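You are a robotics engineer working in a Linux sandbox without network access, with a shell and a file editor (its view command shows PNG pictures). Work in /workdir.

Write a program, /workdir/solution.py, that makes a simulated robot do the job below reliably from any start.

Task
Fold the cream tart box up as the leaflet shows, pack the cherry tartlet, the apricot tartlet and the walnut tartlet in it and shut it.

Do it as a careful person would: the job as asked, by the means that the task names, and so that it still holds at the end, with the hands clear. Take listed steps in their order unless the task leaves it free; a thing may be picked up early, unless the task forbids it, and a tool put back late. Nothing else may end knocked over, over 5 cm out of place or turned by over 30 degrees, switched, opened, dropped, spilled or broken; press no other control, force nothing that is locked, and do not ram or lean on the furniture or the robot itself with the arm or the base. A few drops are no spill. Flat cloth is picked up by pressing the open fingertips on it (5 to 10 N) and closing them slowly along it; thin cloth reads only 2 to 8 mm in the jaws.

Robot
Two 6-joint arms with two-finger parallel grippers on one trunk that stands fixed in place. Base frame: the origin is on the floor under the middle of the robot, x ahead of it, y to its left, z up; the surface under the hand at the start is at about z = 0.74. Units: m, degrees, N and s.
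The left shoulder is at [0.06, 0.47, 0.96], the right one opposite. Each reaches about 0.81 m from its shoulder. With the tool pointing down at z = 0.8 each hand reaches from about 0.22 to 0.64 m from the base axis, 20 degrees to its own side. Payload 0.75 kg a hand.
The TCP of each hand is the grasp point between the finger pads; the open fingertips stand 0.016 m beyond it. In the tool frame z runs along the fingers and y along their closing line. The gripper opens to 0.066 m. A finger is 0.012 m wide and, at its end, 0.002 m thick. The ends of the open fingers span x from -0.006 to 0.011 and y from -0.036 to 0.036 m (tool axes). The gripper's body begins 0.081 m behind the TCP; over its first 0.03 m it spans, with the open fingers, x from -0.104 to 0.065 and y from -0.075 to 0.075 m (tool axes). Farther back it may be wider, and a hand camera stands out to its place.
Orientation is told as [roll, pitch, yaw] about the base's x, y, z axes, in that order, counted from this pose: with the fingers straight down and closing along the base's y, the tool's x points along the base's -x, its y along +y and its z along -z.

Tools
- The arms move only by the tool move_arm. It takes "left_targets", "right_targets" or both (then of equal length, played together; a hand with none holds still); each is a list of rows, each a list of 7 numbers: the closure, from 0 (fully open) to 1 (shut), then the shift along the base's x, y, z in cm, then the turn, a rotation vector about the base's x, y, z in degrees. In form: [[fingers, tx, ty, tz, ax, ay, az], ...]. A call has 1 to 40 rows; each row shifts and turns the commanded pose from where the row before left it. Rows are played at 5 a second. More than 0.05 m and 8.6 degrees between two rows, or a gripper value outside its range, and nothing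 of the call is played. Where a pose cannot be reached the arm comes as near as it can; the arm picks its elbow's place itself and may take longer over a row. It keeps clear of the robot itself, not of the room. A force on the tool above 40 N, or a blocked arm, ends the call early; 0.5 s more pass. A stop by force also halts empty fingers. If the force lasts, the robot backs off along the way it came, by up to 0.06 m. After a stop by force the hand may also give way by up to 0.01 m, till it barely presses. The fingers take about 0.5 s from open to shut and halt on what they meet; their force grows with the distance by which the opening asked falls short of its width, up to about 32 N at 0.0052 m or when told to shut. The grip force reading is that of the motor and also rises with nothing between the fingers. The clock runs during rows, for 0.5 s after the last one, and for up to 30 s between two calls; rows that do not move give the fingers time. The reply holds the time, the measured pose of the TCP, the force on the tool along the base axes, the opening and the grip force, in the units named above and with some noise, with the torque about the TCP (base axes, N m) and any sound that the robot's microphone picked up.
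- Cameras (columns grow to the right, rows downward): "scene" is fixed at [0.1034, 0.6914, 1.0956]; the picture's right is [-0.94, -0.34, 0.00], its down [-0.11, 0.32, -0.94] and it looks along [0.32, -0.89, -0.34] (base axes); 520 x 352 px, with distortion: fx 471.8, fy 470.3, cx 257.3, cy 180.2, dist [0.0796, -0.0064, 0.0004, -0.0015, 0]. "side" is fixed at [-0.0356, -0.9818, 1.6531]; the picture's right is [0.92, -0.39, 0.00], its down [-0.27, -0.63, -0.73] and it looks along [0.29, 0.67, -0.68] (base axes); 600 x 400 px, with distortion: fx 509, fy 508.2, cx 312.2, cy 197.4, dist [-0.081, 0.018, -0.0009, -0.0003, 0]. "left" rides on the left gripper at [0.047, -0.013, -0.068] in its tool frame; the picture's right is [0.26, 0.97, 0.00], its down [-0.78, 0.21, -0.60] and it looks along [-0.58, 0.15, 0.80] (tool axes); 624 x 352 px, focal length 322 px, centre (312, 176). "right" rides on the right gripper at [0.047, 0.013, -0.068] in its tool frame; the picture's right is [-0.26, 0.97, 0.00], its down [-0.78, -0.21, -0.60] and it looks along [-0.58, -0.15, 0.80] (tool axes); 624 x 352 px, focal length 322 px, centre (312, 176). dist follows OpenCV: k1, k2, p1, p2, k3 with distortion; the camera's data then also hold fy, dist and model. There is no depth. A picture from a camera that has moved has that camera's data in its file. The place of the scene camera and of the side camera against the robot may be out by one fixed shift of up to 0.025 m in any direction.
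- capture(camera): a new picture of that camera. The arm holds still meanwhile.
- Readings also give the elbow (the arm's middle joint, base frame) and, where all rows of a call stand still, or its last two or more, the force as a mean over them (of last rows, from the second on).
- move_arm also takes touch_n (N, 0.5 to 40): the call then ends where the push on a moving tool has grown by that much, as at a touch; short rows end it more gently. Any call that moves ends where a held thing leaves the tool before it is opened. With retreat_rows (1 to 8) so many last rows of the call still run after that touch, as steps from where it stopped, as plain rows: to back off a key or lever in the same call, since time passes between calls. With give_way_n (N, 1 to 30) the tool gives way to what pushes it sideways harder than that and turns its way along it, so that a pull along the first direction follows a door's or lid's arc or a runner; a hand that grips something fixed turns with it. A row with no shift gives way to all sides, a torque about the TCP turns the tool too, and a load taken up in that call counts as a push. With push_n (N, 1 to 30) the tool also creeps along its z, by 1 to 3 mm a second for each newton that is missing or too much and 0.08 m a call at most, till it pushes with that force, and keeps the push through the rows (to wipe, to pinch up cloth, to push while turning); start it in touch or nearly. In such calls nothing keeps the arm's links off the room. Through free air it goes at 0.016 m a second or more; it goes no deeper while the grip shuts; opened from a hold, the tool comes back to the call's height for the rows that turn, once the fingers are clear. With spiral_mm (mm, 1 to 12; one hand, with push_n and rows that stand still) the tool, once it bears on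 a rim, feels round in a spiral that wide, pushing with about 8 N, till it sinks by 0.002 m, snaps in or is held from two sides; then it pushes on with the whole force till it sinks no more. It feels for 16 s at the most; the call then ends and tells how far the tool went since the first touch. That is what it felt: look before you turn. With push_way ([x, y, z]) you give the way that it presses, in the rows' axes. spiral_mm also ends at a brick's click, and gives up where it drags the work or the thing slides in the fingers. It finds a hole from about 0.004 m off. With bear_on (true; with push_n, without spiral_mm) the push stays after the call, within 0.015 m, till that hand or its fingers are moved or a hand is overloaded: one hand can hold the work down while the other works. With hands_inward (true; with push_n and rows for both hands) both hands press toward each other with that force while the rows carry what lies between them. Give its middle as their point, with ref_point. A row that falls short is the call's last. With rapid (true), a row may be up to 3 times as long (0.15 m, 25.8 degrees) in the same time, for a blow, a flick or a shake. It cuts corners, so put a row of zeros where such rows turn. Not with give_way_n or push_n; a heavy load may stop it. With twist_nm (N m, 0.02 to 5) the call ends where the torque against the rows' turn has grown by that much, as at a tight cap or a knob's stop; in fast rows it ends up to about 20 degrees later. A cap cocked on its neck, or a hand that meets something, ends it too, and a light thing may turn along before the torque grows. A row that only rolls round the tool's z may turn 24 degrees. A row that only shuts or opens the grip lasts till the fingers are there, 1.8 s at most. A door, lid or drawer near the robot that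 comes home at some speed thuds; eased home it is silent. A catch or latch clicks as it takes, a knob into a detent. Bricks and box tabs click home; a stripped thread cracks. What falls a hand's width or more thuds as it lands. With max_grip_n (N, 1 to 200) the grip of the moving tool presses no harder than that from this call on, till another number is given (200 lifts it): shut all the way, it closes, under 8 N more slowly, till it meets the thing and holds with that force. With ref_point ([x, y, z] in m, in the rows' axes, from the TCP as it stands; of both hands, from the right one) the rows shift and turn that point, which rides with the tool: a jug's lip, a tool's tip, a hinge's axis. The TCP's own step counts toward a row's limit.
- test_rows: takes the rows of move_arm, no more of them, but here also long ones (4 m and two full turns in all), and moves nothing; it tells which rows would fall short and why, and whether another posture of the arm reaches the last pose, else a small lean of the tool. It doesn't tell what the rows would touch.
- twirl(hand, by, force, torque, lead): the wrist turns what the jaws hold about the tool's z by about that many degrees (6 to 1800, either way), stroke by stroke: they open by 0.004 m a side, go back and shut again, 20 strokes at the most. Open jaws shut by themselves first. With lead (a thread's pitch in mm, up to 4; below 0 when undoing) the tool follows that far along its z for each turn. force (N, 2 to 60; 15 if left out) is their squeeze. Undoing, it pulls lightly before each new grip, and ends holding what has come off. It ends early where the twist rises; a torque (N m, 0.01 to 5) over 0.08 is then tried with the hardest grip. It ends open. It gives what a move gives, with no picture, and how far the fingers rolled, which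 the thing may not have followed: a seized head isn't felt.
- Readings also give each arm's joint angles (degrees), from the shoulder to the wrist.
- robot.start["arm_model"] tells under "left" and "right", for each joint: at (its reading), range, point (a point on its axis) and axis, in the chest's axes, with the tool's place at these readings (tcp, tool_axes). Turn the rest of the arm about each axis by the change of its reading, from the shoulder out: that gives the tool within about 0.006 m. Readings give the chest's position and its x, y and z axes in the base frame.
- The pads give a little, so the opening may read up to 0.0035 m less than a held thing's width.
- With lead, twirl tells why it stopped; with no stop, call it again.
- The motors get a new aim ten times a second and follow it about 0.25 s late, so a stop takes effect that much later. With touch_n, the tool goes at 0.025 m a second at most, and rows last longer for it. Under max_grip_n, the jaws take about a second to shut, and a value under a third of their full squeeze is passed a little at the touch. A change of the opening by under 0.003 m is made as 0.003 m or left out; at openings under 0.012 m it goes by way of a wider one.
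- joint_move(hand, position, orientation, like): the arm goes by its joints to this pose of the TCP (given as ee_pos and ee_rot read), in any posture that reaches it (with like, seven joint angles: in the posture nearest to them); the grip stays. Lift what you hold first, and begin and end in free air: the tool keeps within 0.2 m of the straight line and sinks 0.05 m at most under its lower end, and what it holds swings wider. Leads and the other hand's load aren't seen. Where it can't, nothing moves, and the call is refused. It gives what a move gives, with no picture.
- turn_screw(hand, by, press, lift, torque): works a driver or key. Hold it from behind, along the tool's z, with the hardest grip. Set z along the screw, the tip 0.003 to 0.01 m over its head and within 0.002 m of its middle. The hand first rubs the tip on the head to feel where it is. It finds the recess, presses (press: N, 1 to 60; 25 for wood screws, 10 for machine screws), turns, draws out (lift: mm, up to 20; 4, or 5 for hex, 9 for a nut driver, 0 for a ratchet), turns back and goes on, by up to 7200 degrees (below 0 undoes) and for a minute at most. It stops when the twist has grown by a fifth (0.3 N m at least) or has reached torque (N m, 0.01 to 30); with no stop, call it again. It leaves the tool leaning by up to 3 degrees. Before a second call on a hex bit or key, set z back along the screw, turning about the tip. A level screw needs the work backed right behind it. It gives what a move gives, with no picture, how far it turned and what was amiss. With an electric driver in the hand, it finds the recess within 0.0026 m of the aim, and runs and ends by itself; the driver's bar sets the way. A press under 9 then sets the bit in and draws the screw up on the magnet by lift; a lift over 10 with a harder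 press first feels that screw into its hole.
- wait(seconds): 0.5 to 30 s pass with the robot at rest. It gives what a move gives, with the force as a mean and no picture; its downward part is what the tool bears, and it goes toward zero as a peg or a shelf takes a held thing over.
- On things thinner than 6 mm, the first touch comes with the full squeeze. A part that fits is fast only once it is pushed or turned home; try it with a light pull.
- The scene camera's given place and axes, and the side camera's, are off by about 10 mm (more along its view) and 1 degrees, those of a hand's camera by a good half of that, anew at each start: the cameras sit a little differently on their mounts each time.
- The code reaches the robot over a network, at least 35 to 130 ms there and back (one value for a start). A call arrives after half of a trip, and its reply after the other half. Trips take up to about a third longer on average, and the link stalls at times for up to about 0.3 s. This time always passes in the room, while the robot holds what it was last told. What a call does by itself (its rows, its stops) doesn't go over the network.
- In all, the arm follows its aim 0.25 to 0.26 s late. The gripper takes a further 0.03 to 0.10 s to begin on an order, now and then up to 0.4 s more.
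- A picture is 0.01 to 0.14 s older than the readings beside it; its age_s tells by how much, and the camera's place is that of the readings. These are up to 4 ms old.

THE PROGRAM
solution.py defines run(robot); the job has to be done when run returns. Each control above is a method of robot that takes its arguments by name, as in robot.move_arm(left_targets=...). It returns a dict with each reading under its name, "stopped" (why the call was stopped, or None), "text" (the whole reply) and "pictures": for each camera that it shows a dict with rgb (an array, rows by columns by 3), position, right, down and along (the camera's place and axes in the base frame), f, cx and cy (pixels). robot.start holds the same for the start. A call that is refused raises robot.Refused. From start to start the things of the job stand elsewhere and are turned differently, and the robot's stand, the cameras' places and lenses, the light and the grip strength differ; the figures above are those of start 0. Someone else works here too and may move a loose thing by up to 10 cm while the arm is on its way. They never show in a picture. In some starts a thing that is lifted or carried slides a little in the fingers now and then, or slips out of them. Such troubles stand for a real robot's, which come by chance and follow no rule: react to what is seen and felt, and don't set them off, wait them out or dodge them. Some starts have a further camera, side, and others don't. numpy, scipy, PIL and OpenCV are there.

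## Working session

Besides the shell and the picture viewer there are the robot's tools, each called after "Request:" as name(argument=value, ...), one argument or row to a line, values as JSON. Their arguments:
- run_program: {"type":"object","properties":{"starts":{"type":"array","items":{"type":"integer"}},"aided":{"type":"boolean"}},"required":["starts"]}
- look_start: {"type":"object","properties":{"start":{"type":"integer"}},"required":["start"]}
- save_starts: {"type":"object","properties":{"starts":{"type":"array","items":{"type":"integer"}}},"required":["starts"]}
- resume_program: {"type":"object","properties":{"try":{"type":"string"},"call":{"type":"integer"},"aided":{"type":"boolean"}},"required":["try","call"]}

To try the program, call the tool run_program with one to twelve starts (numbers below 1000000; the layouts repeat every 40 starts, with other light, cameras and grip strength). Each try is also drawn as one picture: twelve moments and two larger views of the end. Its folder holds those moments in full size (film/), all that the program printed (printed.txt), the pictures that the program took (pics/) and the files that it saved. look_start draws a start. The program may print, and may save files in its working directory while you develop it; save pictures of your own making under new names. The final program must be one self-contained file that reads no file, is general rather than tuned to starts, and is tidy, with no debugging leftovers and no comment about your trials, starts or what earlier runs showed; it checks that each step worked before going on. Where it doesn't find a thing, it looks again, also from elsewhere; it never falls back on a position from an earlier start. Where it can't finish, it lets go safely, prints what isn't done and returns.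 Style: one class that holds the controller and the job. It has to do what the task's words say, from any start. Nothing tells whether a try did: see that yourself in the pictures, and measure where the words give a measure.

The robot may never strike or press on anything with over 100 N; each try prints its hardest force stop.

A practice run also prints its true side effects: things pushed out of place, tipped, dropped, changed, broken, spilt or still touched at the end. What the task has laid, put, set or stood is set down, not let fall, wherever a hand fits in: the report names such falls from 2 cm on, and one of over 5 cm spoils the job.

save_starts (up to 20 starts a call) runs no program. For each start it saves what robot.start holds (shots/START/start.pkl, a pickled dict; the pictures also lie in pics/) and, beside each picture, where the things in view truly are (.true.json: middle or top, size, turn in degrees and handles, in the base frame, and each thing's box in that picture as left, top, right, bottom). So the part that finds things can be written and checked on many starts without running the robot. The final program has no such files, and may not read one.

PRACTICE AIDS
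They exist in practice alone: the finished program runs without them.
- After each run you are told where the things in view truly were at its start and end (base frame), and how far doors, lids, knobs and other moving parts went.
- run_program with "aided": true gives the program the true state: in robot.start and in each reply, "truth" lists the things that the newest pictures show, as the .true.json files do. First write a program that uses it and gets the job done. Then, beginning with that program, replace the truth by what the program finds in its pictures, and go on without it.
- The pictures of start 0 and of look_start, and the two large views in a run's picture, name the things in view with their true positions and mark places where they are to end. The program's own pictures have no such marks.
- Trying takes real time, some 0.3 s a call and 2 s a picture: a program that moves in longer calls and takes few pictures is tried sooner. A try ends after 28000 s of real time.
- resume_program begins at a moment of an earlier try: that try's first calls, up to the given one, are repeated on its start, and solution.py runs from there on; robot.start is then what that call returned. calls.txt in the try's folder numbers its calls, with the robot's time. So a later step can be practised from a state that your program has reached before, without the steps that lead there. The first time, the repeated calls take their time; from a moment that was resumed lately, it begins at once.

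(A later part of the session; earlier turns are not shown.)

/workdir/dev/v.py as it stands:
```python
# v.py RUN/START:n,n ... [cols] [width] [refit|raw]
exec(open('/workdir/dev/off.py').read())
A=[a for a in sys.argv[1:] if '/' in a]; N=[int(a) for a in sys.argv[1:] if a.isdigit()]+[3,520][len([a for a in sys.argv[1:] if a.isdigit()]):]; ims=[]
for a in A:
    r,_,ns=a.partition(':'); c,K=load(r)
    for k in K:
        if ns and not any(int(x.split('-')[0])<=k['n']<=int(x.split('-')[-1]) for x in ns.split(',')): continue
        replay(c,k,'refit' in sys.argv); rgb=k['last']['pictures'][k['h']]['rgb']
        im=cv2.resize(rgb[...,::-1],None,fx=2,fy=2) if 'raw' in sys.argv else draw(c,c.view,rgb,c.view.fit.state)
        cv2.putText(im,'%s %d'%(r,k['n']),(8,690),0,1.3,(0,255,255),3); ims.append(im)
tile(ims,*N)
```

```bash
cd /workdir && sed -n 1,270p src/g_job.py
```

```text
    # ------------------------------------------------------------------ the job: sides and ears

    def get_bearings(self):
        """Find the blank, learn both arms' errors on it, and map what else stands on the table."""
        self.park(LEFT)
        self.doubt[BOX, BOX] = np.diag([0.2, 0.2, 0.6]) ** 2
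        for guess in ((0.38, -0.15), (0.42, -0.28), (0.34, -0.02)):
            self.state[BOX] = *guess, 0
            if self.look_at(RIGHT, self.box_point(), X, 0.34, reach=0.22):
                break
        else:
            raise RuntimeError('the blank is not to be seen')
        views = [self.view]
        for hand, places in ((RIGHT, ((60, -200, X, 0.24, 0.08), (0, 60, Y, 0.26, 0.15), (-40, -140, Y, 0.1, 0.05))),
                             (LEFT, ((0, 90, -Y, 0.28, 0.12), (20, 260, -Y, 0.33, 0.14), (0, 140, -Y, 0.08, 0.22)))):
            for u, v, facing, height, aside in places:
                if not self.look_at(hand, self.box_point(u, v), facing, height, aside):
                    self.survey(hand)
                views.append(self.view)
            self.park(hand)
        self.map_table(views)

    def at_edge(self, side, lean=-6.0, outside=8.0, force=(0, 0), gap=None, rows=2):
        """The outer fingertip on the table beside a flat side's ear, the inner one near the slit behind the ear."""
        crease = self.crease(side + ' side', PINCH_AT[side])
        return self.astride(crease, (48.5 + outside, -0.5), lean, 47, 1, gap, force, rows)

    def side_station(self, side):
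        work = [(RIGHT, self.at_edge(side, lean, outside)) for lean, outside in ((-6, 8), (10, -6), (24, -9), (37, -15))]
        work.append((RIGHT, self.astride(self.crease(side + ' side', BEND_AT[side]), (57, 0), -8, 66, 1)))
        if side == 'near':
            return self.station((0.405, -0.23, -10), work)
        work += [(RIGHT, self.astride(self.crease('far side', BEND_AT[side]), polar(33, 88 + lean), lean, 3))
                 for lean in (10, 22, 34, 47)]
        yaw = np.clip(np.degrees(self.state[2]), -16, -4)
        return self.station((*(0.48, -0.3) - polar(0.176, yaw - 42), yaw), work)

    def pinch_up(self, side):
        """Start a side off the table: one fingertip presses into the slit, the other squeezes the ear's edge,
        and the hand rolls over the first."""
        def rolled(lean, press, gap=0, rows=2):
            return self.astride(crease, (1.5 + outside, 1.0), lean, 45, -1, gap, (0, -press), rows)

        self.come_down(RIGHT, self.aim(RIGHT, lambda: self.at_edge(side), 0.04 * Z))
        crease = self.crease(side + ' side', PINCH_AT[side])
        self.go(RIGHT, self.at_edge(side, force=(0, -2), rows=3))
        for force in ((-1, -1), (-2, 0), (-3, 1.5), (-4, 3)):
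            self.go(RIGHT, self.at_edge(side, outside=-6, force=force, rows=3), hold=1)
            outside = ((self.true_pose(RIGHT)[0] - crease.point) @ crease.out + self.gap(RIGHT) / 2) / MM - 48.5
            if outside < -3:
                break
        self.go(RIGHT, self.at_edge(side, -3, outside, (-1, -8)), self.at_edge(side, -2.5, outside, (0, -20)),
                self.at_edge(side, -2, outside, (0, -20), 0, 5), rolled(6, 22), rolled(20, 20), rolled(37, 17, rows=4),
                max_grip_n=17)
        caught = self.gap(RIGHT) > 0.038
        if caught:
            self.pause(6)
        self.go(RIGHT, rolled(24, 10, rows=4), rolled(24, 0, 57 * caught, 3))
        self.go(RIGHT, shifted(self.here(RIGHT), 0.022 * Z, 2, gap=OPEN * caught), free=True)
        self.touched()
        self.expect(side + ' side', 19 if caught else 4, 5)

    def bend_side(self, side):
        """Grip a started side by its faces, bend it past upright and hold it there till it has set."""
        def on_faces(slope, lean, gap=0, rows=2):
            skew = np.radians(slope - lean)
            width = max(2.0, depth / np.tan(skew) + 3 / np.sin(skew) - 0.1 * depth)
            tip = polar(50.4, slope) + polar(1.5, slope - 90) - polar(depth, 90 + lean) - polar(0.1 * depth, lean)
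            return self.astride(crease, tip, lean, width, 1, gap, rows=rows)

        def around():
            edge = polar(50.4, self.angle(name))
            return self.astride(self.crease(name, BEND_AT[side]), edge + (9, -min(edge[1], 20)), -8, 66, 1)

        name, peak = side + ' side', 135
        wide = self.aim(RIGHT, around, 0.05 * Z)
        start, crease = self.angle(name), self.crease(name, BEND_AT[side])
        if start < 12:
            raise RuntimeError('the %s still lies flat' % name)
        depth = min(polar(50.4, start)[1], 20) - 1
        self.come_down(RIGHT, wide, 0.012)
        self.expect(name, 45, 20)
        self.go(RIGHT, wide, on_faces(start, -8, None, 4),
                *[on_faces(slope, np.interp(slope, [20, 55, 95, 135], [-7, 0, 12, 47]))
                  for slope in np.linspace(start + 7, peak, 8)], max_grip_n=25)
        self.check_card(RIGHT)
        self.pause(8)
        self.go(RIGHT, *[on_faces(slope, slope - 90, rows=3) for slope in (110, SET * peak + 3)])
        self.expect(name, SET * peak, 10)

    def fold_side(self, side):
        flat = self.angle(side + ' side') < 12
        self.bring_box(self.side_station(side), 0.018 if flat else 0.03)
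        if flat:
            self.pinch_up(side)
        self.bend_side(side)
        self.carry_box(RIGHT, self.side_station('near') if side == 'far' else self.ear_station())
        self.let_go(RIGHT)
        self.survey(RIGHT, side + ' side', v=-30)

    def on_ear(self, name, angle):
        """The jaws from above on an ear that is bent by this angle."""
        side, end = 1 if 'far' in name else -1, 1 if 'front' in name else -1
        ahead, inward = polar(1, angle)
        way = self.box_axes() @ (-side * inward, end * ahead, 0)
        return pose(self.box_point(97.5 * side, 88.2 * end, 28.5) + 0.036 * way, hand_axes(Z, -side * way), 0.034)

    def ear_station(self):
        work = [(LEFT, self.pressing(LEFT, u, 175, 40)) for u in (-55, 55)]
        work += [(RIGHT, self.on_ear(name, 0)) for name in PANELS if name.endswith(' ear')]
        return self.station((0.36, -0.23, 0), work)

    def roll_in(self, name, holding, peak):
        """Grip a panel where `holding` says for each angle, bend it to `peak` and let it set."""
        def ready():
            return holding(self.angle(name))

        goal = self.aim(RIGHT, ready, -0.055 * ready().axes[:, 2])
        self.go(RIGHT, shifted(goal, -0.04 * goal.axes[:, 2], 2), shifted(goal, rows=3), hold=1, free=True)
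        self.grip_card(RIGHT, goal, 22)
        there = np.linspace(self.angle(name), peak, 2 + int(abs(peak - self.angle(name)) / 6))[1:]
        back = np.linspace(peak, SET * peak, 11)[1:]
        self.expect(name, 50, 25)
        self.go(RIGHT, *[shifted(holding(angle), gap=0.0005) for angle in there])
        self.check_card(RIGHT)
        self.pause(8)
        self.go(RIGHT, *[shifted(holding(angle), gap=0.0005) for angle in back])
        self.expect(name, SET * peak, 12)
        self.let_go(RIGHT, 0.02)

    def fold_ears(self, side):
        names = [name for name in (side + ' front ear', side + ' back ear') if self.angle(name) < EAR_IN]
        self.bring_box(self.ear_station(), 0.025)
        self.hold_down(LEFT, -55 if side == 'far' else 55, 175, 40)
        for name in names:
            self.roll_in(name, lambda angle: self.on_ear(name, angle), 147)
        self.lift_off(LEFT, 0.08)
        self.expect(side + ' side', self.angle(side + ' side'), 5)
        self.survey(RIGHT, *names)

    # ------------------------------------------------------------------ the job: the front wall

    def at_front(self, place, lean, width=0, finger=0, gap=None, force=(0, 0), rows=3, along=0):
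        return self.astride(self.crease('front wall', along, X), place, lean, width, finger, gap, force, rows)

    def front_station(self, *leans):
        """A place for the box where the left hand can get under the front wall, and stand on it with these leans."""
        slope = self.angle('front wall')
        work = [(RIGHT, self.on_far_side()), (LEFT, self.at_front((28, 30), -45, 44, 1, along=45))]
        work += [(LEFT, self.at_front((2, 12), lean, 20 - lean, 1)) for lean in (-28, *leans)]
        if slope < 42:
            work.append((LEFT, self.at_front((62, -1), -43, 66, 1)))
        return self.station((0.32, -0.115, 0), work)

    def start_front_wall(self):
        """Tilt the box by its far side, slip a finger under the front wall and bend that up."""
        def under(place, force=(0, 0), rows=3):
            return self.at_front(place, -50, 50, 1, force=force, rows=rows, along=20)

        self.park(LEFT)
        self.take_far_side()
        self.carry_box(RIGHT, self.front_station())
        self.go(LEFT, self.aim(LEFT, lambda: under((120, 25)), 0.05 * Z), free=True)
        held, axes = self.here(RIGHT), self.box_axes()
        self.go(RIGHT, pose(held.tip + axes @ (0.003, 0, 0.044), turn(axes[:, 0], 6.5) @ turn(axes[:, 1], 8) @ held.axes, rows=6),
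                hold=2)
        self.check_card(RIGHT)
        self.expect('front wall', 25, 15)
        self.go(LEFT, under((78, 22)), hold=1)
        self.go(RIGHT, shifted(held, rows=6), shifted(held, rows=3, force=-10 * Z))
        self.go(LEFT, *[under(polar(82, slope) + polar(2, slope - 90), polar(2, slope + 100)) for slope in (25, 40, 55, 70)])
        self.pause(4)
        self.go(LEFT, under(polar(84, 35), rows=5), under((125, 40)))
        self.let_go(RIGHT)
        self.park(RIGHT)
        self.expect('wall top', 4, 2.5)
        self.expect('inner wall', 4, 2.5)
        self.survey(LEFT, 'front wall', v=90)

    def crease_wall_top(self):
        """Press the front wall flat with one hand, and bend the inner wall up over that with the other."""
        def lifting(wall, slope, push=0, clear=(0, 0), rows=3):
            place = polar(50, wall) + polar(31, slope) + polar(2, slope - 90) + clear
            return self.at_front(place, -45, 44, 1, force=polar(push, slope + 90), rows=rows, along=45)

        def flattening(wall, press=0, above=0):
            return self.at_front(polar(34, wall) + (0, 2.5 + above), 36, force=(0, -press), along=-5)

        self.bring_box(self.front_station(), 0.03)
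        start = self.angle('front wall')
        self.go(LEFT, self.aim(LEFT, lambda: lifting(start, start, clear=polar(39, start) + (3, -5)), 0.03 * Z),
                lifting(start, start, clear=(3, -5)), hold=1, free=True)
        self.travel(RIGHT, flattening(start, above=40), self.headroom())
        self.go(RIGHT, flattening(start, above=6), hold=1, free=True, max_grip_n=200)
        self.move({RIGHT: [flattening(start / 2, 3), flattening(0, 10), flattening(0, 22)],
                   LEFT: [lifting(start / 2, 30), lifting(0, 32, 2), lifting(0, 34, 3)]})
        self.expect('front wall', 10, 6)
        self.expect('wall top', 50, 20)
        self.go(LEFT, *[lifting(0, slope, 4, rows=4) for slope in (45, 65, 88, 108)])
        self.pause(8)
        self.go(LEFT, lifting(0, 62, rows=5), lifting(0, 62, clear=(25, 25)))
        self.lift_off(RIGHT, 0.07)
        self.survey(RIGHT, 'front wall', v=90)

    def roll_front_wall(self):
        """Stand the front wall up and roll the inner wall over the ears, while the other hand holds the base.

        Where the flat wall keeps the box too far off for the last of the roll, this only sets the wall half up."""
        def scooping(slope, push=3):
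            return self.at_front(polar(41, slope) + polar(1.5, slope - 90), -43 - 0.15 * slope, 66, 1,
                                 force=polar(push, slope + 95), rows=4)

        def rolling(wall, roll, lean, force, width=None, gap=None):
            tip = polar(50, wall) + polar(6.9, wall + min(roll - 5, 88)) + polar(35.1, wall + roll - 3.6)
            outward = polar(1, wall - 90)
            width = width or (1.5 - tip @ outward) / (polar(1, lean) @ outward)
            return self.at_front(tip, lean, width, -1, gap, force, 4)

        def around():
            slope = self.angle('front wall')
            if slope < 42:
                return self.at_front((72, 16), -43, 66, 1)
            return self.at_front(polar(50, slope) + (10, -8), -22, 66, 1)

        place = self.front_station(3)
        halfway = self.cramped and self.angle('front wall') < 42
        self.bring_box(self.front_station() if halfway else place)
        self.hold_down(RIGHT, 0, -32, 30, 22)
        self.go(LEFT, self.aim(LEFT, around, 0.06 * Z), free=True)
        start = self.angle('front wall')
        if start < 42:
            self.go(LEFT, self.at_front((62, -1), -43, 66, 1, force=(0, -2)), hold=1)
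            self.go(LEFT, self.at_front((41, -1), -44, 66, 1, force=(-1, -1)), hold=1)
        for name, degrees, spread in (('front wall', 55, 15), ('wall top', 54, 2.8), ('inner wall', 35, 18)):
            self.expect(name, degrees, spread)
        self.go(LEFT, *[scooping(slope) for slope in (15, 35, 55, 72, 86) if slope > min(start, 80)], max_grip_n=200)
        self.go(LEFT, *[rolling(*values) for values in (
            (87, 58, -55, (-3, 0)), (87, 75, -50, (-2, -1)), (88, 95, -45, (-1, -4)), (88, 110, -43, (-1, -6)),
            (88, 125, -38, (-1, -5)), (88, 144, -28, (-1, -2)))])
        self.pause(8)
        if halfway:
            self.go(LEFT, rolling(85, 120, -38, (0, 0)), scooping(70, 0), scooping(50, 0), around())
            self.lift_off(LEFT, 0.07)
        else:
            self.go(LEFT, rolling(88, 160, -15, (-1, -2)), rolling(89, 178, -3, (0, -2), 10, 0), hold=4)
            self.lock_wall()
        self.lift_off(RIGHT, 0.1)
        self.park(RIGHT)
        for name in ('far side', 'near side', 'far front ear', 'near front ear'):
            self.expect(name, 87, 2.8)
        self.survey(LEFT, 'front wall', v=40)

    def lock_wall(self):
        """Squeeze the doubled wall low down, and lift it so that its tabs ride over the base to their slots."""
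        for _ in range(3):
            for height in (20, 25, 30):
                if self.gap(LEFT) > DOUBLED:
                    self.go(LEFT, self.at_front((1.5, height), 0, 14, 1, 0, (0, 2)), hold=2)
            self.go(LEFT, self.at_front((1.5, 18), 0, 10, 1, 0))
            width = self.gap(LEFT) / MM + 8
            self.go(LEFT, self.at_front((3, 18), -2, width, 1), self.at_front((3, 8), -2, width + 2, 1), hold=1)
            self.go(LEFT, self.at_front((1.5, 8), 1, 10, 1, 0), hold=5)
            if self.gap(LEFT) < DOUBLED:
                break
        else:
            raise RuntimeError('the inner wall does not come home')
        for name, degrees in (('front wall', 90), ('wall top', 80), ('inner wall', 99)):
            self.expect(name, degrees, 2.5)
        ahead = self.box_axes()[:, 1]
```

```bash
cd /workdir && sed -n 270,520p src/g_job.py
```

```text
        ahead = self.box_axes()[:, 1]
        self.state[:2] += ahead[:2] * ((self.true_pose(LEFT)[0] - self.on_front_wall().tip) @ ahead)
        self.go(LEFT, self.at_front((-3.4, 8), 0, 30), self.at_front((-3.4, 70), 0, 30), free=True)
        self.touched()

    def press_tabs(self):
        """Press on the doubled wall till its tabs click into their slots; if they do not, squeeze it again."""
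        def on_top(along=0):
            axes = self.box_axes()
            return pose(self.box_point(along, 86, 54), hand_axes(axes @ np.r_[0, polar(1, 84)], -axes[:, 1]), OPEN)

        self.bring_box(self.front_station(3), 0.03)
        self.park(RIGHT)
        for along in (0, 40, -40):
            goal = self.aim(LEFT, lambda: on_top(along), 0.06 * Z + 0.03 * Y)
            self.come_down(LEFT, goal, 0.008)
            for press in (8, 18, 28):
                self.go(LEFT, shifted(goal, 0, 3, -press * Z), hold=1)
            self.lift_off(LEFT)
            if self.is_locked():
                return
        self.hold_down(RIGHT, 0, -32, 30, 22)
        self.take_front_wall()
        self.lock_wall()
        self.lift_off(RIGHT, 0.1)

    def is_locked(self):
        return self.heard.count('click') > 1

    # ------------------------------------------------------------------ the job: the lid

    def on_front_wall(self):
        return self.at_front((-3.4, 24), 0, gap=40)

    def take_front_wall(self):
        goal = self.aim(LEFT, self.on_front_wall, 0.055 * Z, 0.1)
        self.go(LEFT, shifted(goal, 0.04 * Z), goal, hold=1, free=True)
        self.grip_card(LEFT, goal, 200)

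    def behind_lid(self, place, lean=-45, width=66, force=(0, 0), rows=3):
        return self.astride(self.crease('back wall', 0, X), place, lean, width, 1, None, force, rows)

    def lid_station(self):
        flat = self.state.copy()
        self.state[[PANELS['back wall'].index, PANELS['lid'].index]] = np.radians([42, 12])
        work = [(LEFT, goal) for goal in (self.at_front((0, 24), 0, 40), *[self.on_tartlet(self.box_point(*spot), 28, 0) for spot in SPOTS])]
        work += [(RIGHT, self.on_wing(name, angle)) for name in ('far wing', 'near wing') for angle in (0, 75, 150)]
        place = self.station((0.335, -0.07, 0), work + [(RIGHT, self.on_flap(108, 0))])
        self.state = flat
        return place

    def raise_lid(self):
        """Tilt the box by its front wall, slip a finger under the lid and bend the back wall up with it."""
        self.take_front_wall()
        self.carry_box(LEFT, self.lid_station())
        self.go(RIGHT, self.aim(RIGHT, lambda: self.behind_lid((285, 20)), 0.07 * Z), free=True)
        held, crease = self.here(LEFT), self.crease('front wall', 0, X)
        tilt = turn(crease.along, -17)
        self.go(LEFT, pose(crease.point + tilt @ (held.tip - crease.point) + 0.002 * Z, tilt @ held.axes, rows=5), hold=2)
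        self.go(RIGHT, self.behind_lid((238, 16)), hold=1)
        self.move({LEFT: [shifted(held, rows=8, force=-3 * Z)], RIGHT: [self.behind_lid((238, 20), rows=8)]})
        self.let_go(LEFT)
        self.expect('back wall', 4, 2)
        self.hold_down(LEFT, 0, 30, 25)
        self.expect('back wall', 42, 17)
        self.expect('lid', 12, 6)
        self.go(RIGHT, *[self.behind_lid(polar(236, slope) + polar(2, slope - 90), np.interp(slope, [30, 90], [-45, -25]),
                                         np.interp(slope, [30, 70], [66, 30]), polar(1, slope + 90))
                         for slope in (15, 30, 50, 70, 85, 100, 108, 116)])
        self.pause(8)
        self.go(RIGHT, self.behind_lid(polar(240, 93), -25, 30), self.behind_lid(polar(240, 70), -35, 30),
                self.behind_lid(polar(240, 50), -40), self.behind_lid(polar(240, 40)), self.behind_lid(polar(290, 40)))
        for name in ('flap', 'far wing', 'near wing'):
            self.expect(name, self.angle(name), 2.5)
        self.survey(RIGHT, 'back wall', 'lid', v=-130)

    def on_wing(self, name, angle):
        crease = self.crease(name, 135, -Y)
        way = crease.plane @ polar(1, angle)
        return pose(crease.point + 0.027 * way, hand_axes(crease.along + 0.4 * way, way if 'far' in name else -way), 0.045)

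    def on_flap(self, angle, start):
        """The jaws on the flap, bent from `start` to this angle, with the lid drawn down to give the wrist room."""
        hinge, slope = self.crease('back wall', 0, X), self.angle('back wall') + self.angle('lid')
        goal = self.astride(self.crease('flap', 0, X), polar(20, angle), angle - 90, gap=45)
        lower = turn(hinge.along, np.interp(angle - start, [0, 60], [0, slope - 36]))
        return pose(hinge.point + lower @ (goal.tip - hinge.point), lower @ goal.axes, goal.gap)

    def fold_on_lid(self, name):
        if self.here(LEFT).force[2] > -5:
            self.hold_down(LEFT, 0, 30, 25, height=0.1)
        start, wall = self.angle(name), self.angle('back wall')
        if name == 'flap':
            self.roll_in(name, lambda angle: self.on_flap(angle, start), 108)
            wall = 38 - self.angle('lid')
        else:
            self.roll_in(name, lambda angle: self.on_wing(name, angle), 151)
            self.expect('flap', self.angle('flap') - 3, 4)
        self.expect('back wall', wall, 5)
        self.expect('lid', self.angle('lid'), 2.8)
        self.survey(RIGHT, name, v=-130)
        if name == 'flap':
            self.lift_off(LEFT, 0.08)
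            self.park(RIGHT)

    # ------------------------------------------------------------------ the job: packing and shutting

    def in_box(self, point):
        return np.all(np.abs((point - self.box_point()) @ self.box_axes())[:2] < 0.09)

    def lean_to_reach(self, point):
        """The lean toward its shoulder that the left hand needs at a point on the table."""
        distance = np.linalg.norm((point - self.arms[LEFT].points[1])[:2])
        return np.degrees(np.arcsin(np.clip((distance - REACH + 0.01) / HAND, 0.3, 0.65)))

    def on_tartlet(self, foot, lean=0, gap=OPEN):
        """The left jaws on a tartlet that stands at this point, leaning by so much or as much as reach requires."""
        back = (self.arms[LEFT].points[1] - foot) * (1, 1, 0)
        back = unit(back) if np.linalg.norm(back) > 0.48 else Y
        up, aside = polar(1, max(lean, self.lean_to_reach(foot)))
        return pose(foot + 0.005 * Z, hand_axes(aside * back + up * Z, -back), gap)

    def find_tartlet(self):
        """Bring the left hand over a tartlet that is not yet in the box, and return the tartlet's middle."""
        for x, y in ((0.42, 0.2), (0.3, 0.24), (0.56, 0.2), (0.42, 0.02), (0.42, 0.36)):
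            self.look_at(LEFT, np.array([x, y, TABLE]), X, 0.32, reach=0)
            for middle in sorted(self.tartlets_in_view(), key=self.lean_to_reach, reverse=True):
                for _ in range(3 * (not self.in_box(middle))):
                    goal = self.on_tartlet(middle)
                    self.travel(LEFT, shifted(goal, 0.065 * Z + 0.03 * goal.axes[:, 0]), 0.07)
                    self.look(LEFT)
                    near = sorted(self.tartlets_in_view(), key=lambda point: np.linalg.norm(point - middle))
                    if not near or self.in_box(near[0]):
                        break
                    if np.linalg.norm(near[0] - middle) < 0.012:
                        return near[0]
                    middle = near[0]
        raise RuntimeError('no tartlet is to be seen outside the box')

    def count_tartlets(self):
        self.survey(LEFT, v=10)
        self.packed = [middle for middle in self.tartlets_in_view() if self.in_box(middle)]

    def pack_tartlet(self):
        spot = max(SPOTS, key=lambda spot: min(
            [0.05] + [np.linalg.norm(self.box_point(*spot) - middle) for middle in self.packed]))
        middle = self.find_tartlet()
        lean = max(self.lean_to_reach(middle), self.lean_to_reach(self.box_point(*spot)))
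        goal = self.on_tartlet(middle, lean)
        self.come_down(LEFT, goal, 0.025)
        self.go(LEFT, shifted(goal, rows=3), hold=1)
        self.go(LEFT, shifted(goal, gap=0), hold=7, max_grip_n=5)
        goal = self.on_tartlet(self.box_point(*spot), lean, 0)
        self.travel(LEFT, shifted(goal, 0.03 * Z), 0.08)
        if self.gap(LEFT) < 0.03:
            raise RuntimeError('the tartlet is not in the hand')
        self.come_down(LEFT, goal)
        self.go(LEFT, shifted(goal, rows=3), hold=1)
        self.go(LEFT, shifted(goal, gap=0.06), hold=2)
        self.go(LEFT, shifted(goal, 0.08 * Z, 3, gap=0.06), free=True, max_grip_n=200)
        self.count_tartlets()

    def shut_lid(self):
        """Push the lid over against one hand, tuck the flap in against the other, and press the lid home."""
        def across(place, lean, gap, force=(0, 0)):
            crease = self.crease('back wall', 0, X)
            return pose(crease.point + crease.plane @ place * MM, hand_axes(crease.plane @ polar(1, 90 + lean), crease.out),
                        gap, crease.plane @ force, 4)

        def pushing(wall, lid, clear=0, push=1.5, up=135):
            outward = polar(1, wall + lid - 90)
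            return across(polar(50, wall) + polar(up, wall + lid) + (4 + clear) * outward,
                          np.clip(wall + lid - 105, -62, -50), 0.05, -push * outward)

        def on_lid(length, slope):
            return np.array([-183.2, 50]) + polar(length, slope)

        def tucking(slope, flap, down, push=0, clear=0):
            corner = on_lid(172.4, slope)
            low = corner + polar(down, slope - flap) + polar(2, slope - flap + 90)
            lean = slope - np.degrees(np.arcsin((2.5 + (corner - low) @ polar(1, slope + 90)) / 42))
            force = polar(push, slope - flap - 90) + (0, -2 * (push > 0))
            return self.at_front(low + (0.3 * clear, clear), lean, 42, 1, force=force, rows=5)

        self.travel(LEFT, self.at_front((25, 60), -45), 0.1)
        self.go(LEFT, self.at_front((12, 42), -45), hold=1, free=True, max_grip_n=200)
        self.go(LEFT, self.at_front((3.5, 42), -45), hold=1)
        wall, lid = self.angle('back wall'), self.angle('lid')
        self.travel(RIGHT, pushing(wall, lid, 25, 0, 215), self.headroom())
        self.go(RIGHT, pushing(wall, lid, 25, 0, 140), hold=1)
        self.go(RIGHT, *[pushing(*bends) for bends in ((40, 13), (55, 15), (72, 20), (88, 27), (90, 38), (90, 48), (90, 58))
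                         if sum(bends) > wall + lid], pushing(90, 66))
        self.go(LEFT, self.at_front((50, 70), -45), self.at_front((45, 130), -35, 42), tucking(24, 62, 32, clear=12), hold=1, free=True)
        self.go(LEFT, tucking(23, 62, 32), hold=1)
        self.go(RIGHT, across((-90, 125), -50, OPEN), across((25, 80), -35, OPEN), across((12, 28), -35, OPEN), hold=1, free=True)
        self.go(RIGHT, across((4, 28), -35, OPEN), hold=1)
        for values in ((20, 80, 30, 1), (18, 95, 28, 2), (16, 103, 27, 2.5), (12, 101, 23, 2.5), (8, 97, 17, 3)):
            self.go(LEFT, tucking(*values))
        for slope, width, press in ((7, 42, 3), (5, 66, 4), (2, 66, 6), (0, 66, 7)):
            self.go(LEFT, self.at_front(on_lid(138, slope) + polar(2.5, slope + 90), -8, width, -1, force=(0, -press), rows=4))
        self.pause(8)
        self.lift_off(LEFT, 0.1)
        self.go(RIGHT, across((40, 60), -35, OPEN), free=True)
        for name, degrees, spread in (('back wall', 88, 2.5), ('lid', 85, 12), ('flap', 85, 15), ('far wing', 90, 1), ('near wing', 90, 1)):
            self.expect(name, degrees, spread)
        self.park(RIGHT)
        self.survey(LEFT, 'lid', v=40)

    def persist(self, what, done, attempt, *arguments):
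        """Try a step till it is seen to be done."""
        for _ in range(TRIES):
            if done():
                return
            try:
                attempt(*arguments)
            except (RuntimeError, self.robot.Refused) as trouble:
                print('While trying to %s: %s.' % (what, trouble))
                self.withdraw()
                self.survey(RIGHT, *[name for name in PANELS if PANELS[name].parent and self.spread(name) > 5])
                self.packed = [middle for middle in self.tartlets_in_view() if self.in_box(middle)]
                self.park(RIGHT)
        if not done():
            raise RuntimeError('could not ' + what)

    def steps(self):
        def bent(degrees, *names):
            return lambda: min(map(self.angle, names)) > degrees

        for side in ('far', 'near'):
            yield 'raise the %s side' % side, bent(70, side + ' side'), self.fold_side, side
        for side in ('far', 'near'):
            yield 'turn the %s ears in' % side, bent(EAR_IN, side + ' front ear', side + ' back ear'), self.fold_ears, side
        yield 'raise the front wall', bent(20, 'front wall'), self.start_front_wall
        yield 'crease the wall top', lambda: self.angle('wall top') + self.angle('inner wall') > 35, self.crease_wall_top
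        yield 'roll the inner wall over', bent(75, 'front wall', 'inner wall'), self.roll_front_wall
        yield 'lock the tabs', self.is_locked, self.press_tabs
        yield 'raise the lid', bent(30, 'back wall'), self.raise_lid
        for name, degrees in (('far wing', 82), ('near wing', 82), ('flap', 50)):
            yield 'fold the %s in' % name, bent(degrees, name), self.fold_on_lid, name
        for count in (1, 2, 3):
            yield 'pack tartlet %d' % count, lambda count=count: len(self.packed) >= count, self.pack_tartlet
        yield 'shut the lid', lambda: self.angle('back wall') + self.angle('lid') > 176, self.shut_lid
```

```bash
cd /workdir && cat dev/h3.py; cat dev/o.sh dev/l.sh; cat runs/073_start3/out.txt; echo; cat runs/073_start14/out.txt; echo; sh dev/l.sh 073 11 146 170
```

```text
import pickle,traceback,copy
OUT=open('out.txt','w'); FULL=open('full.txt','w')
def fmt(x): return '['+' '.join('%g'%(round(v,3)+0) for v in x.ravel())+']' if isinstance(x,np.ndarray) else str(x)
def note(*a): FULL.write(' '.join(fmt(x) for x in a)+'\n'); FULL.flush()
def print(*a): note(*a); OUT.write(' '.join(fmt(x) for x in a)+'\n'); OUT.flush()
NAMES={n:n.replace('far','left').replace('near','right').replace('wing','lid wing').replace('flap','lid flap') for n in PANELS if n!='base'}
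SHORT={n:''.join(w[0] for w in n.split()) for n in NAMES}; SHORT.update({'front wall':'FW','wall top':'WT','inner wall':'IW','back wall':'BW','lid':'LID','flap':'FL'})
class Dev(Packer):
    def __init__(s,robot,state=None):
        s.n=0; s.T={}; s.shown={}; s.stage=0
        if state: s.__dict__.update(pickle.loads(state)); s.robot=robot
        else: Packer.__init__(s,robot)
        s.looks=[]; s.take(robot.start)
    def take(s,L):
        for t in L.get('truth',[]): s.T[t['name'].replace('cream tart box ','') if t['name']!='lid' else 'otherlid']=dict(t,n=s.n)
    def call(s,name,**kw):
        L=Packer.call(s,name,**kw); s.n+=1; s.take(L)
        if name=='capture': s.pic={k:dict(v,rgb=np.array(v['rgb'])) for k,v in L['pictures'].items()}
        if L.get('stopped') or L.get('heard') or 'out of reach' in L['text']: print('  !',s.n,(L.get('stopped') or '')[:90],L.get('heard') or '',[l[:200] for l in L['text'].split('\n') if 'out of reach' in l] or '')
        return L
    def mark(s):
        d={k:v for k,v in s.__dict__.items() if k not in('robot','looks','view','pic')}; d['last']={k:v for k,v in s.last.items() if k not in('pictures','truth')}
        pickle.dump(d,open(f'state{s.n}.pkl','wb'))
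    def truth(s):
        T=s.T; x=np.zeros(17)
        if 'cream tart box' not in T: return s.state[:17].copy()
        b=T['cream tart box']; y0=b['yaw']%360-180
        if 'front wall' in T and 'back wall' in T:
            d=np.array(T['front wall']['pivot'])-T['back wall']['pivot']; y=np.degrees(np.arctan2(-d[0],d[1]))
            if abs(y-y0)<0.8: y0=(y+y0)/2
        x[:3]=*b['centre'][:2],np.radians(y0)
        for n,t in NAMES.items():
            if t in T: x[PANELS[n].index]=np.radians(T[t]['now'])
        return x
    def brief(s):
        t=s.truth(); e=s.state[:17]-t
        return fmt((t[:3]*[1e3,1e3,57.3]).round())+' err'+fmt((e[:3]*[1e3,1e3,57.3]).round())+' '+' '.join('%s=%.0f'%(SHORT[n],57.3*t[PANELS[n].index])+('(%+.0f)'%(57.3*e[PANELS[n].index]) if abs(e[PANELS[n].index])>0.05 else '') for n in NAMES if abs(e[PANELS[n].index])>0.05 or abs(t[PANELS[n].index]-getattr(s,'t0',0*t)[PANELS[n].index])>0.04)
    def move(s,ways,**kw):
        try: Packer.move(s,ways,**kw)
        finally:
            st=[f.name for f in traceback.extract_stack() if f.name not in('go','move')]
            for h in ways: s.rep(h,st[-1])
    def rep(s,h,tag=''):
        L=s.last; o,B=s.box_point(),s.box_axes(); p,R=s.true_pose(h); w=s.arms[h].aim or pose(p,R); t=s.truth()
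        A={SHORT[n]:57.3*t[PANELS[n].index] for n in NAMES}; ch={k:v for k,v in A.items() if abs(v-s.shown.get(k,0))>1.5}; s.shown.update(ch)
        note(s.n,tag[:9],h[0],(1000*B.T@(p-o)).round(0),'e',(1000*B.T@(p-w.tip)).round(0),'F',(B.T@L[h+'_contact_force']).round(0),'g',round(1000*s.gap(h),1),'|',np.r_[1e3*(B.T[:2,:2]@(t[:2]-o[:2])),57.3*(t[2]-s.state[2])].round(0),s.T.get('cream tart box',{}).get('tilt') or '',' '.join('%s=%.0f'%kv for kv in ch.items()))
    def look(s,h,reach=0.0):
        pre=dict(state=s.state.copy(),doubt=s.doubt.copy()); ok=Packer.look(s,h,reach); f=s.view.fit; t=s.truth(); e=f.state[:17]-t
        s.looks.append(dict(pre,n=s.n,h=h,reach=reach,ok=ok,post=f.state.copy(),truth=t,stage=s.stage,T={k:v for k,v in s.T.items() if 'tartlet' in k or 'tray' in k},last={**{k:v for k,v in s.last.items() if k!='truth'},'pictures':s.pic}))
        (note if ok else print)(s.n,'LOOK',h[0],'' if ok else 'BAD','%d/%d'%(f.found.sum(),f.sought.sum()),(e[:3]*[1e3,1e3,57.3]).round(1),' '.join('%s%+.0f~%.0f'%(SHORT[n],57.3*e[PANELS[n].index],s.spread(n)) for n in NAMES if abs(e[PANELS[n].index])>0.035))
        return ok
    def save(s):
        pickle.dump(dict(looks=s.looks,arms=s.arms,mounts=s.mounts,clearance=s.clearance,tint=s.card_tint,state=s.state),open('looks.pkl','wb')); s.mark()
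    def job(s,upto=99):
        if s.clearance is None: s.get_bearings()
        for k,st in enumerate(s.steps()):
            if k<s.stage: continue
            s.stage=k; s.mark(); print('S%d'%k,'@%d'%s.n,'t%.0f'%s.last['clock'],s.brief()); s.t0=s.truth()
            if k>=upto: return
            s.persist(*st)
        print('END @%d'%s.n,'t%.0f'%s.last['clock'],s.brief())
def guard(f):
    def run(robot):
        c=Dev(robot,STATE)
        try: f(c)
        except RuntimeError as e: print('GAVE UP',c.n,e,c.brief())
        except Exception: print(traceback.format_exc()[-700:])
        c.save()
    return run
# o.sh N [file]: show the last N runs
for r in $(ls -d /workdir/runs/* | tail -${1:-1}); do echo "== $(basename $r)"; cat $r/${2:-out}.txt; done
# l.sh RUN START FROM TO
awk -v a=$3 -v b=$4 '{n=$1; if($1=="!") n=$2; if(n+0>0) c=n+0; if(c>=a && c<=b) print}' /workdir/runs/$1_start$2/full.txt | grep -v ' travel ' | cut -c1-170
S0 @17 t48 [431 -95 15] err[0 -1 0] 
  ! 56 stopped in row 18 (right hand): the held thing left the tool; the commanded pose is now th  
While trying to raise the far side: the far side still lies flat.
S1 @118 t249 [407 -223 -11] err[-2 -5 0] fs=80
S2 @137 t302 [371 -225 -1] err[-2 -5 0] ns=79
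S3 @161 t377 [369 -226 -1] err[-1 -4 0] ffe=86 fbe=87
S4 @186 t446 [370 -226 -1] err[-1 -4 0] nfe=87 nbe=86
194 LOOK l BAD 47/79 [0.9 -2.1 -0.7] 
While trying to raise the front wall: the box is not as it was.
S5 @219 t526 [310 -111 0] err[2 -5 0] FW=33
S6 @231 t565 [310 -113 0] err[3 -4 0] FW=9(+4) WT=58(-3)
  ! 244 stopped in row 24 (left hand): the held thing left the tool; the commanded pose is now the  
  ! 248 stopped in row 4 (left hand): the held thing left the tool; the commanded pose is now the   
S7 @261 t632 [309 -112 1] err[1 -6 0] FW=90 WT=78 IW=101 fs=89 ffe=90 ns=89 nfe=90
  ! 266  click, click 
S8 @269 t648 [308 -112 1] err[2 -6 0] WT=84(-4) IW=95(+4)
S9 @291 t701 [345 -62 1] err[2 -4 0] WT=84(-4) IW=95(+4) BW=42 LID=31(-18)
S10 @301 t732 [346 -62 0] err[3 -3 0] WT=84(-4) IW=95(+4) LID=14 FL=-8 fw=86 nbe=87(-5)
S11 @311 t774 [346 -62 0] err[3 -3 0] WT=84(-4) IW=95(+4) FL=-11 nbe=87(-5) nw=84
S12 @323 t814 [345 -62 0] err[4 -3 0] WT=84(-4) IW=95(+4) BW=26 FL=62 nbe=87(-4)
S13 @341 t846 [345 -62 0] err[2 -4 0] WT=84(-4) IW=95(+4)
S14 @361 t886 [340 -63 1] err[6 -3 -1] WT=84(-4) IW=95(+4)
S15 @380 t919 [341 -59 0] err[5 -7 0] WT=84(-4) IW=95(+4)
END @405 t992 [340 -57 0] err[3 -6 0] FW=90(-3) WT=84(-4) IW=95(+4) BW=88 LID=94(-4) FL=86(-17) fbe=90(-3) ns=90(+5) nbe=90 nw=88

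S0 @17 t52 [452 -236 1] err[-9 2 0] 
  ! 51 stopped in row 18 (right hand): the held thing left the tool; the commanded pose is now th  
While trying to raise the far side: the far side still lies flat.
S1 @81 t185 [406 -239 -10] err[-3 -3 0] fs=80
S2 @100 t238 [365 -257 0] err[-2 -2 0] ns=80(-3)
S3 @124 t313 [364 -257 0] err[-3 -1 0] ffe=86 fbe=87 ns=80(-3)
S4 @148 t380 [365 -257 0] err[-3 -1 0] nfe=87 nbe=86
156 LOOK l BAD 49/83 [-2.5 1.9 0.2] 
While trying to raise the front wall: the box is not as it was.
170 LOOK l BAD 49/90 [-2 1.7 0.3] 
While trying to raise the front wall: the box is not as it was.
184 LOOK l BAD 51/89 [-3.1 1.3 0.4] 
While trying to raise the front wall: the box is not as it was.
GAVE UP 191 could not raise the front wall [314 -224 4] err[-2 -1 0] 

146 LOOK r  191/197 [1.9 0.9 -0.2] 
S4 @146 t377 [373 -192 -9] err[2 1 0] nfe=86 nbe=87
149 LOOK r  82/83 [2.7 1.4 -0.1] 
150 take_far_ r [94 30 26] e [0 0 1] F [0 1 2] g 34.3 | [-2 -2 0]  
151 grip_card r [92 29 23] e [-1 -1 -2] F [5 5 6] g 1.8 | [-10 -3 1]  
152 carry_box r [21 110 25] e [0 0 0] F [-5 -7 1] g 1.8 | [-76 62 9]  
154 LOOK l BAD 49/86 [1.1 1.2 -0.3] 
While trying to raise the front wall: the box is not as it was.
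155 withdraw l [20 234 137] e [1 0 -1] F [3 -3 -3] g 66.0 | [-11 -2 0]  
156 withdraw r [101 29 85] e [0 0 1] F [0 0 -3] g 17.9 | [-11 -2 0]  
160 LOOK r  177/185 [2.5 0.8 0] 
163 LOOK r  80/82 [3.2 1.4 0.1] 
164 take_far_ r [94 30 25] e [1 0 -1] F [2 1 1] g 33.8 | [-3 -1 0]  
165 grip_card r [94 30 26] e [1 0 1] F [4 4 0] g 1.8 | [-10 -2 1]  
166 carry_box r [98 32 26] e [-2 2 1] F [-7 -7 1] g 1.8 | [-6 0 1]  
168 LOOK l BAD 53/92 [2.2 0.8 -0.3] 
While trying to raise the front wall: the box is not as it was.
169 withdraw l [19 233 134] e [0 0 0] F [3 -3 -3] g 66.0 | [-10 -3 1]  
170 withdraw r [104 29 86] e [0 0 2] F [0 -1 -2] g 17.9 | [-10 -3 1]  
```

```bash
cd /workdir && python3 dev/v.py 073/11:154,168 2 620 && cat dev/p1.py && ls runs/073_start3
```

```text
@guard
def run(c):
    global TRIES
    TRIES=3; c.get_bearings()
    if c.T.get('black baking tray',{}).get('centre',[1])[0]<0.33:
        for x,y in ((0.235,0.2),(0.235,0.3)):
            for back,lean in ((Y,0),(Y,20),(unit(X+Y),20),(X,20)):
                R=hand_axes(back*np.sin(np.radians(lean))+Z*np.cos(np.radians(lean)),-back); p=np.array([x,y,0.75])-R@TIP
                p0,R0=c.arms[LEFT].command; rows=[[0,*(100*(p+0.1*Z-p0)),*np.degrees(to_vector(R@R0.T))]]+[[0,0,0,-2.5,0,0,0]]*4
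                print(x,y,back,lean,c.robot.test_rows(left_targets=[[float(v) for v in r] for r in rows])['text'][:330]); c.n+=1
    c.job()
calls.txt
film
film.png
full.txt
looks.pkl
out.txt
pics
printed.txt
solution.py
state118.pkl
state137.pkl
state161.pkl
state17.pkl
state186.pkl
state219.pkl
state231.pkl
state261.pkl
state269.pkl
state291.pkl
state301.pkl
state311.pkl
state323.pkl
state341.pkl
state361.pkl
state380.pkl
state405.pkl
```

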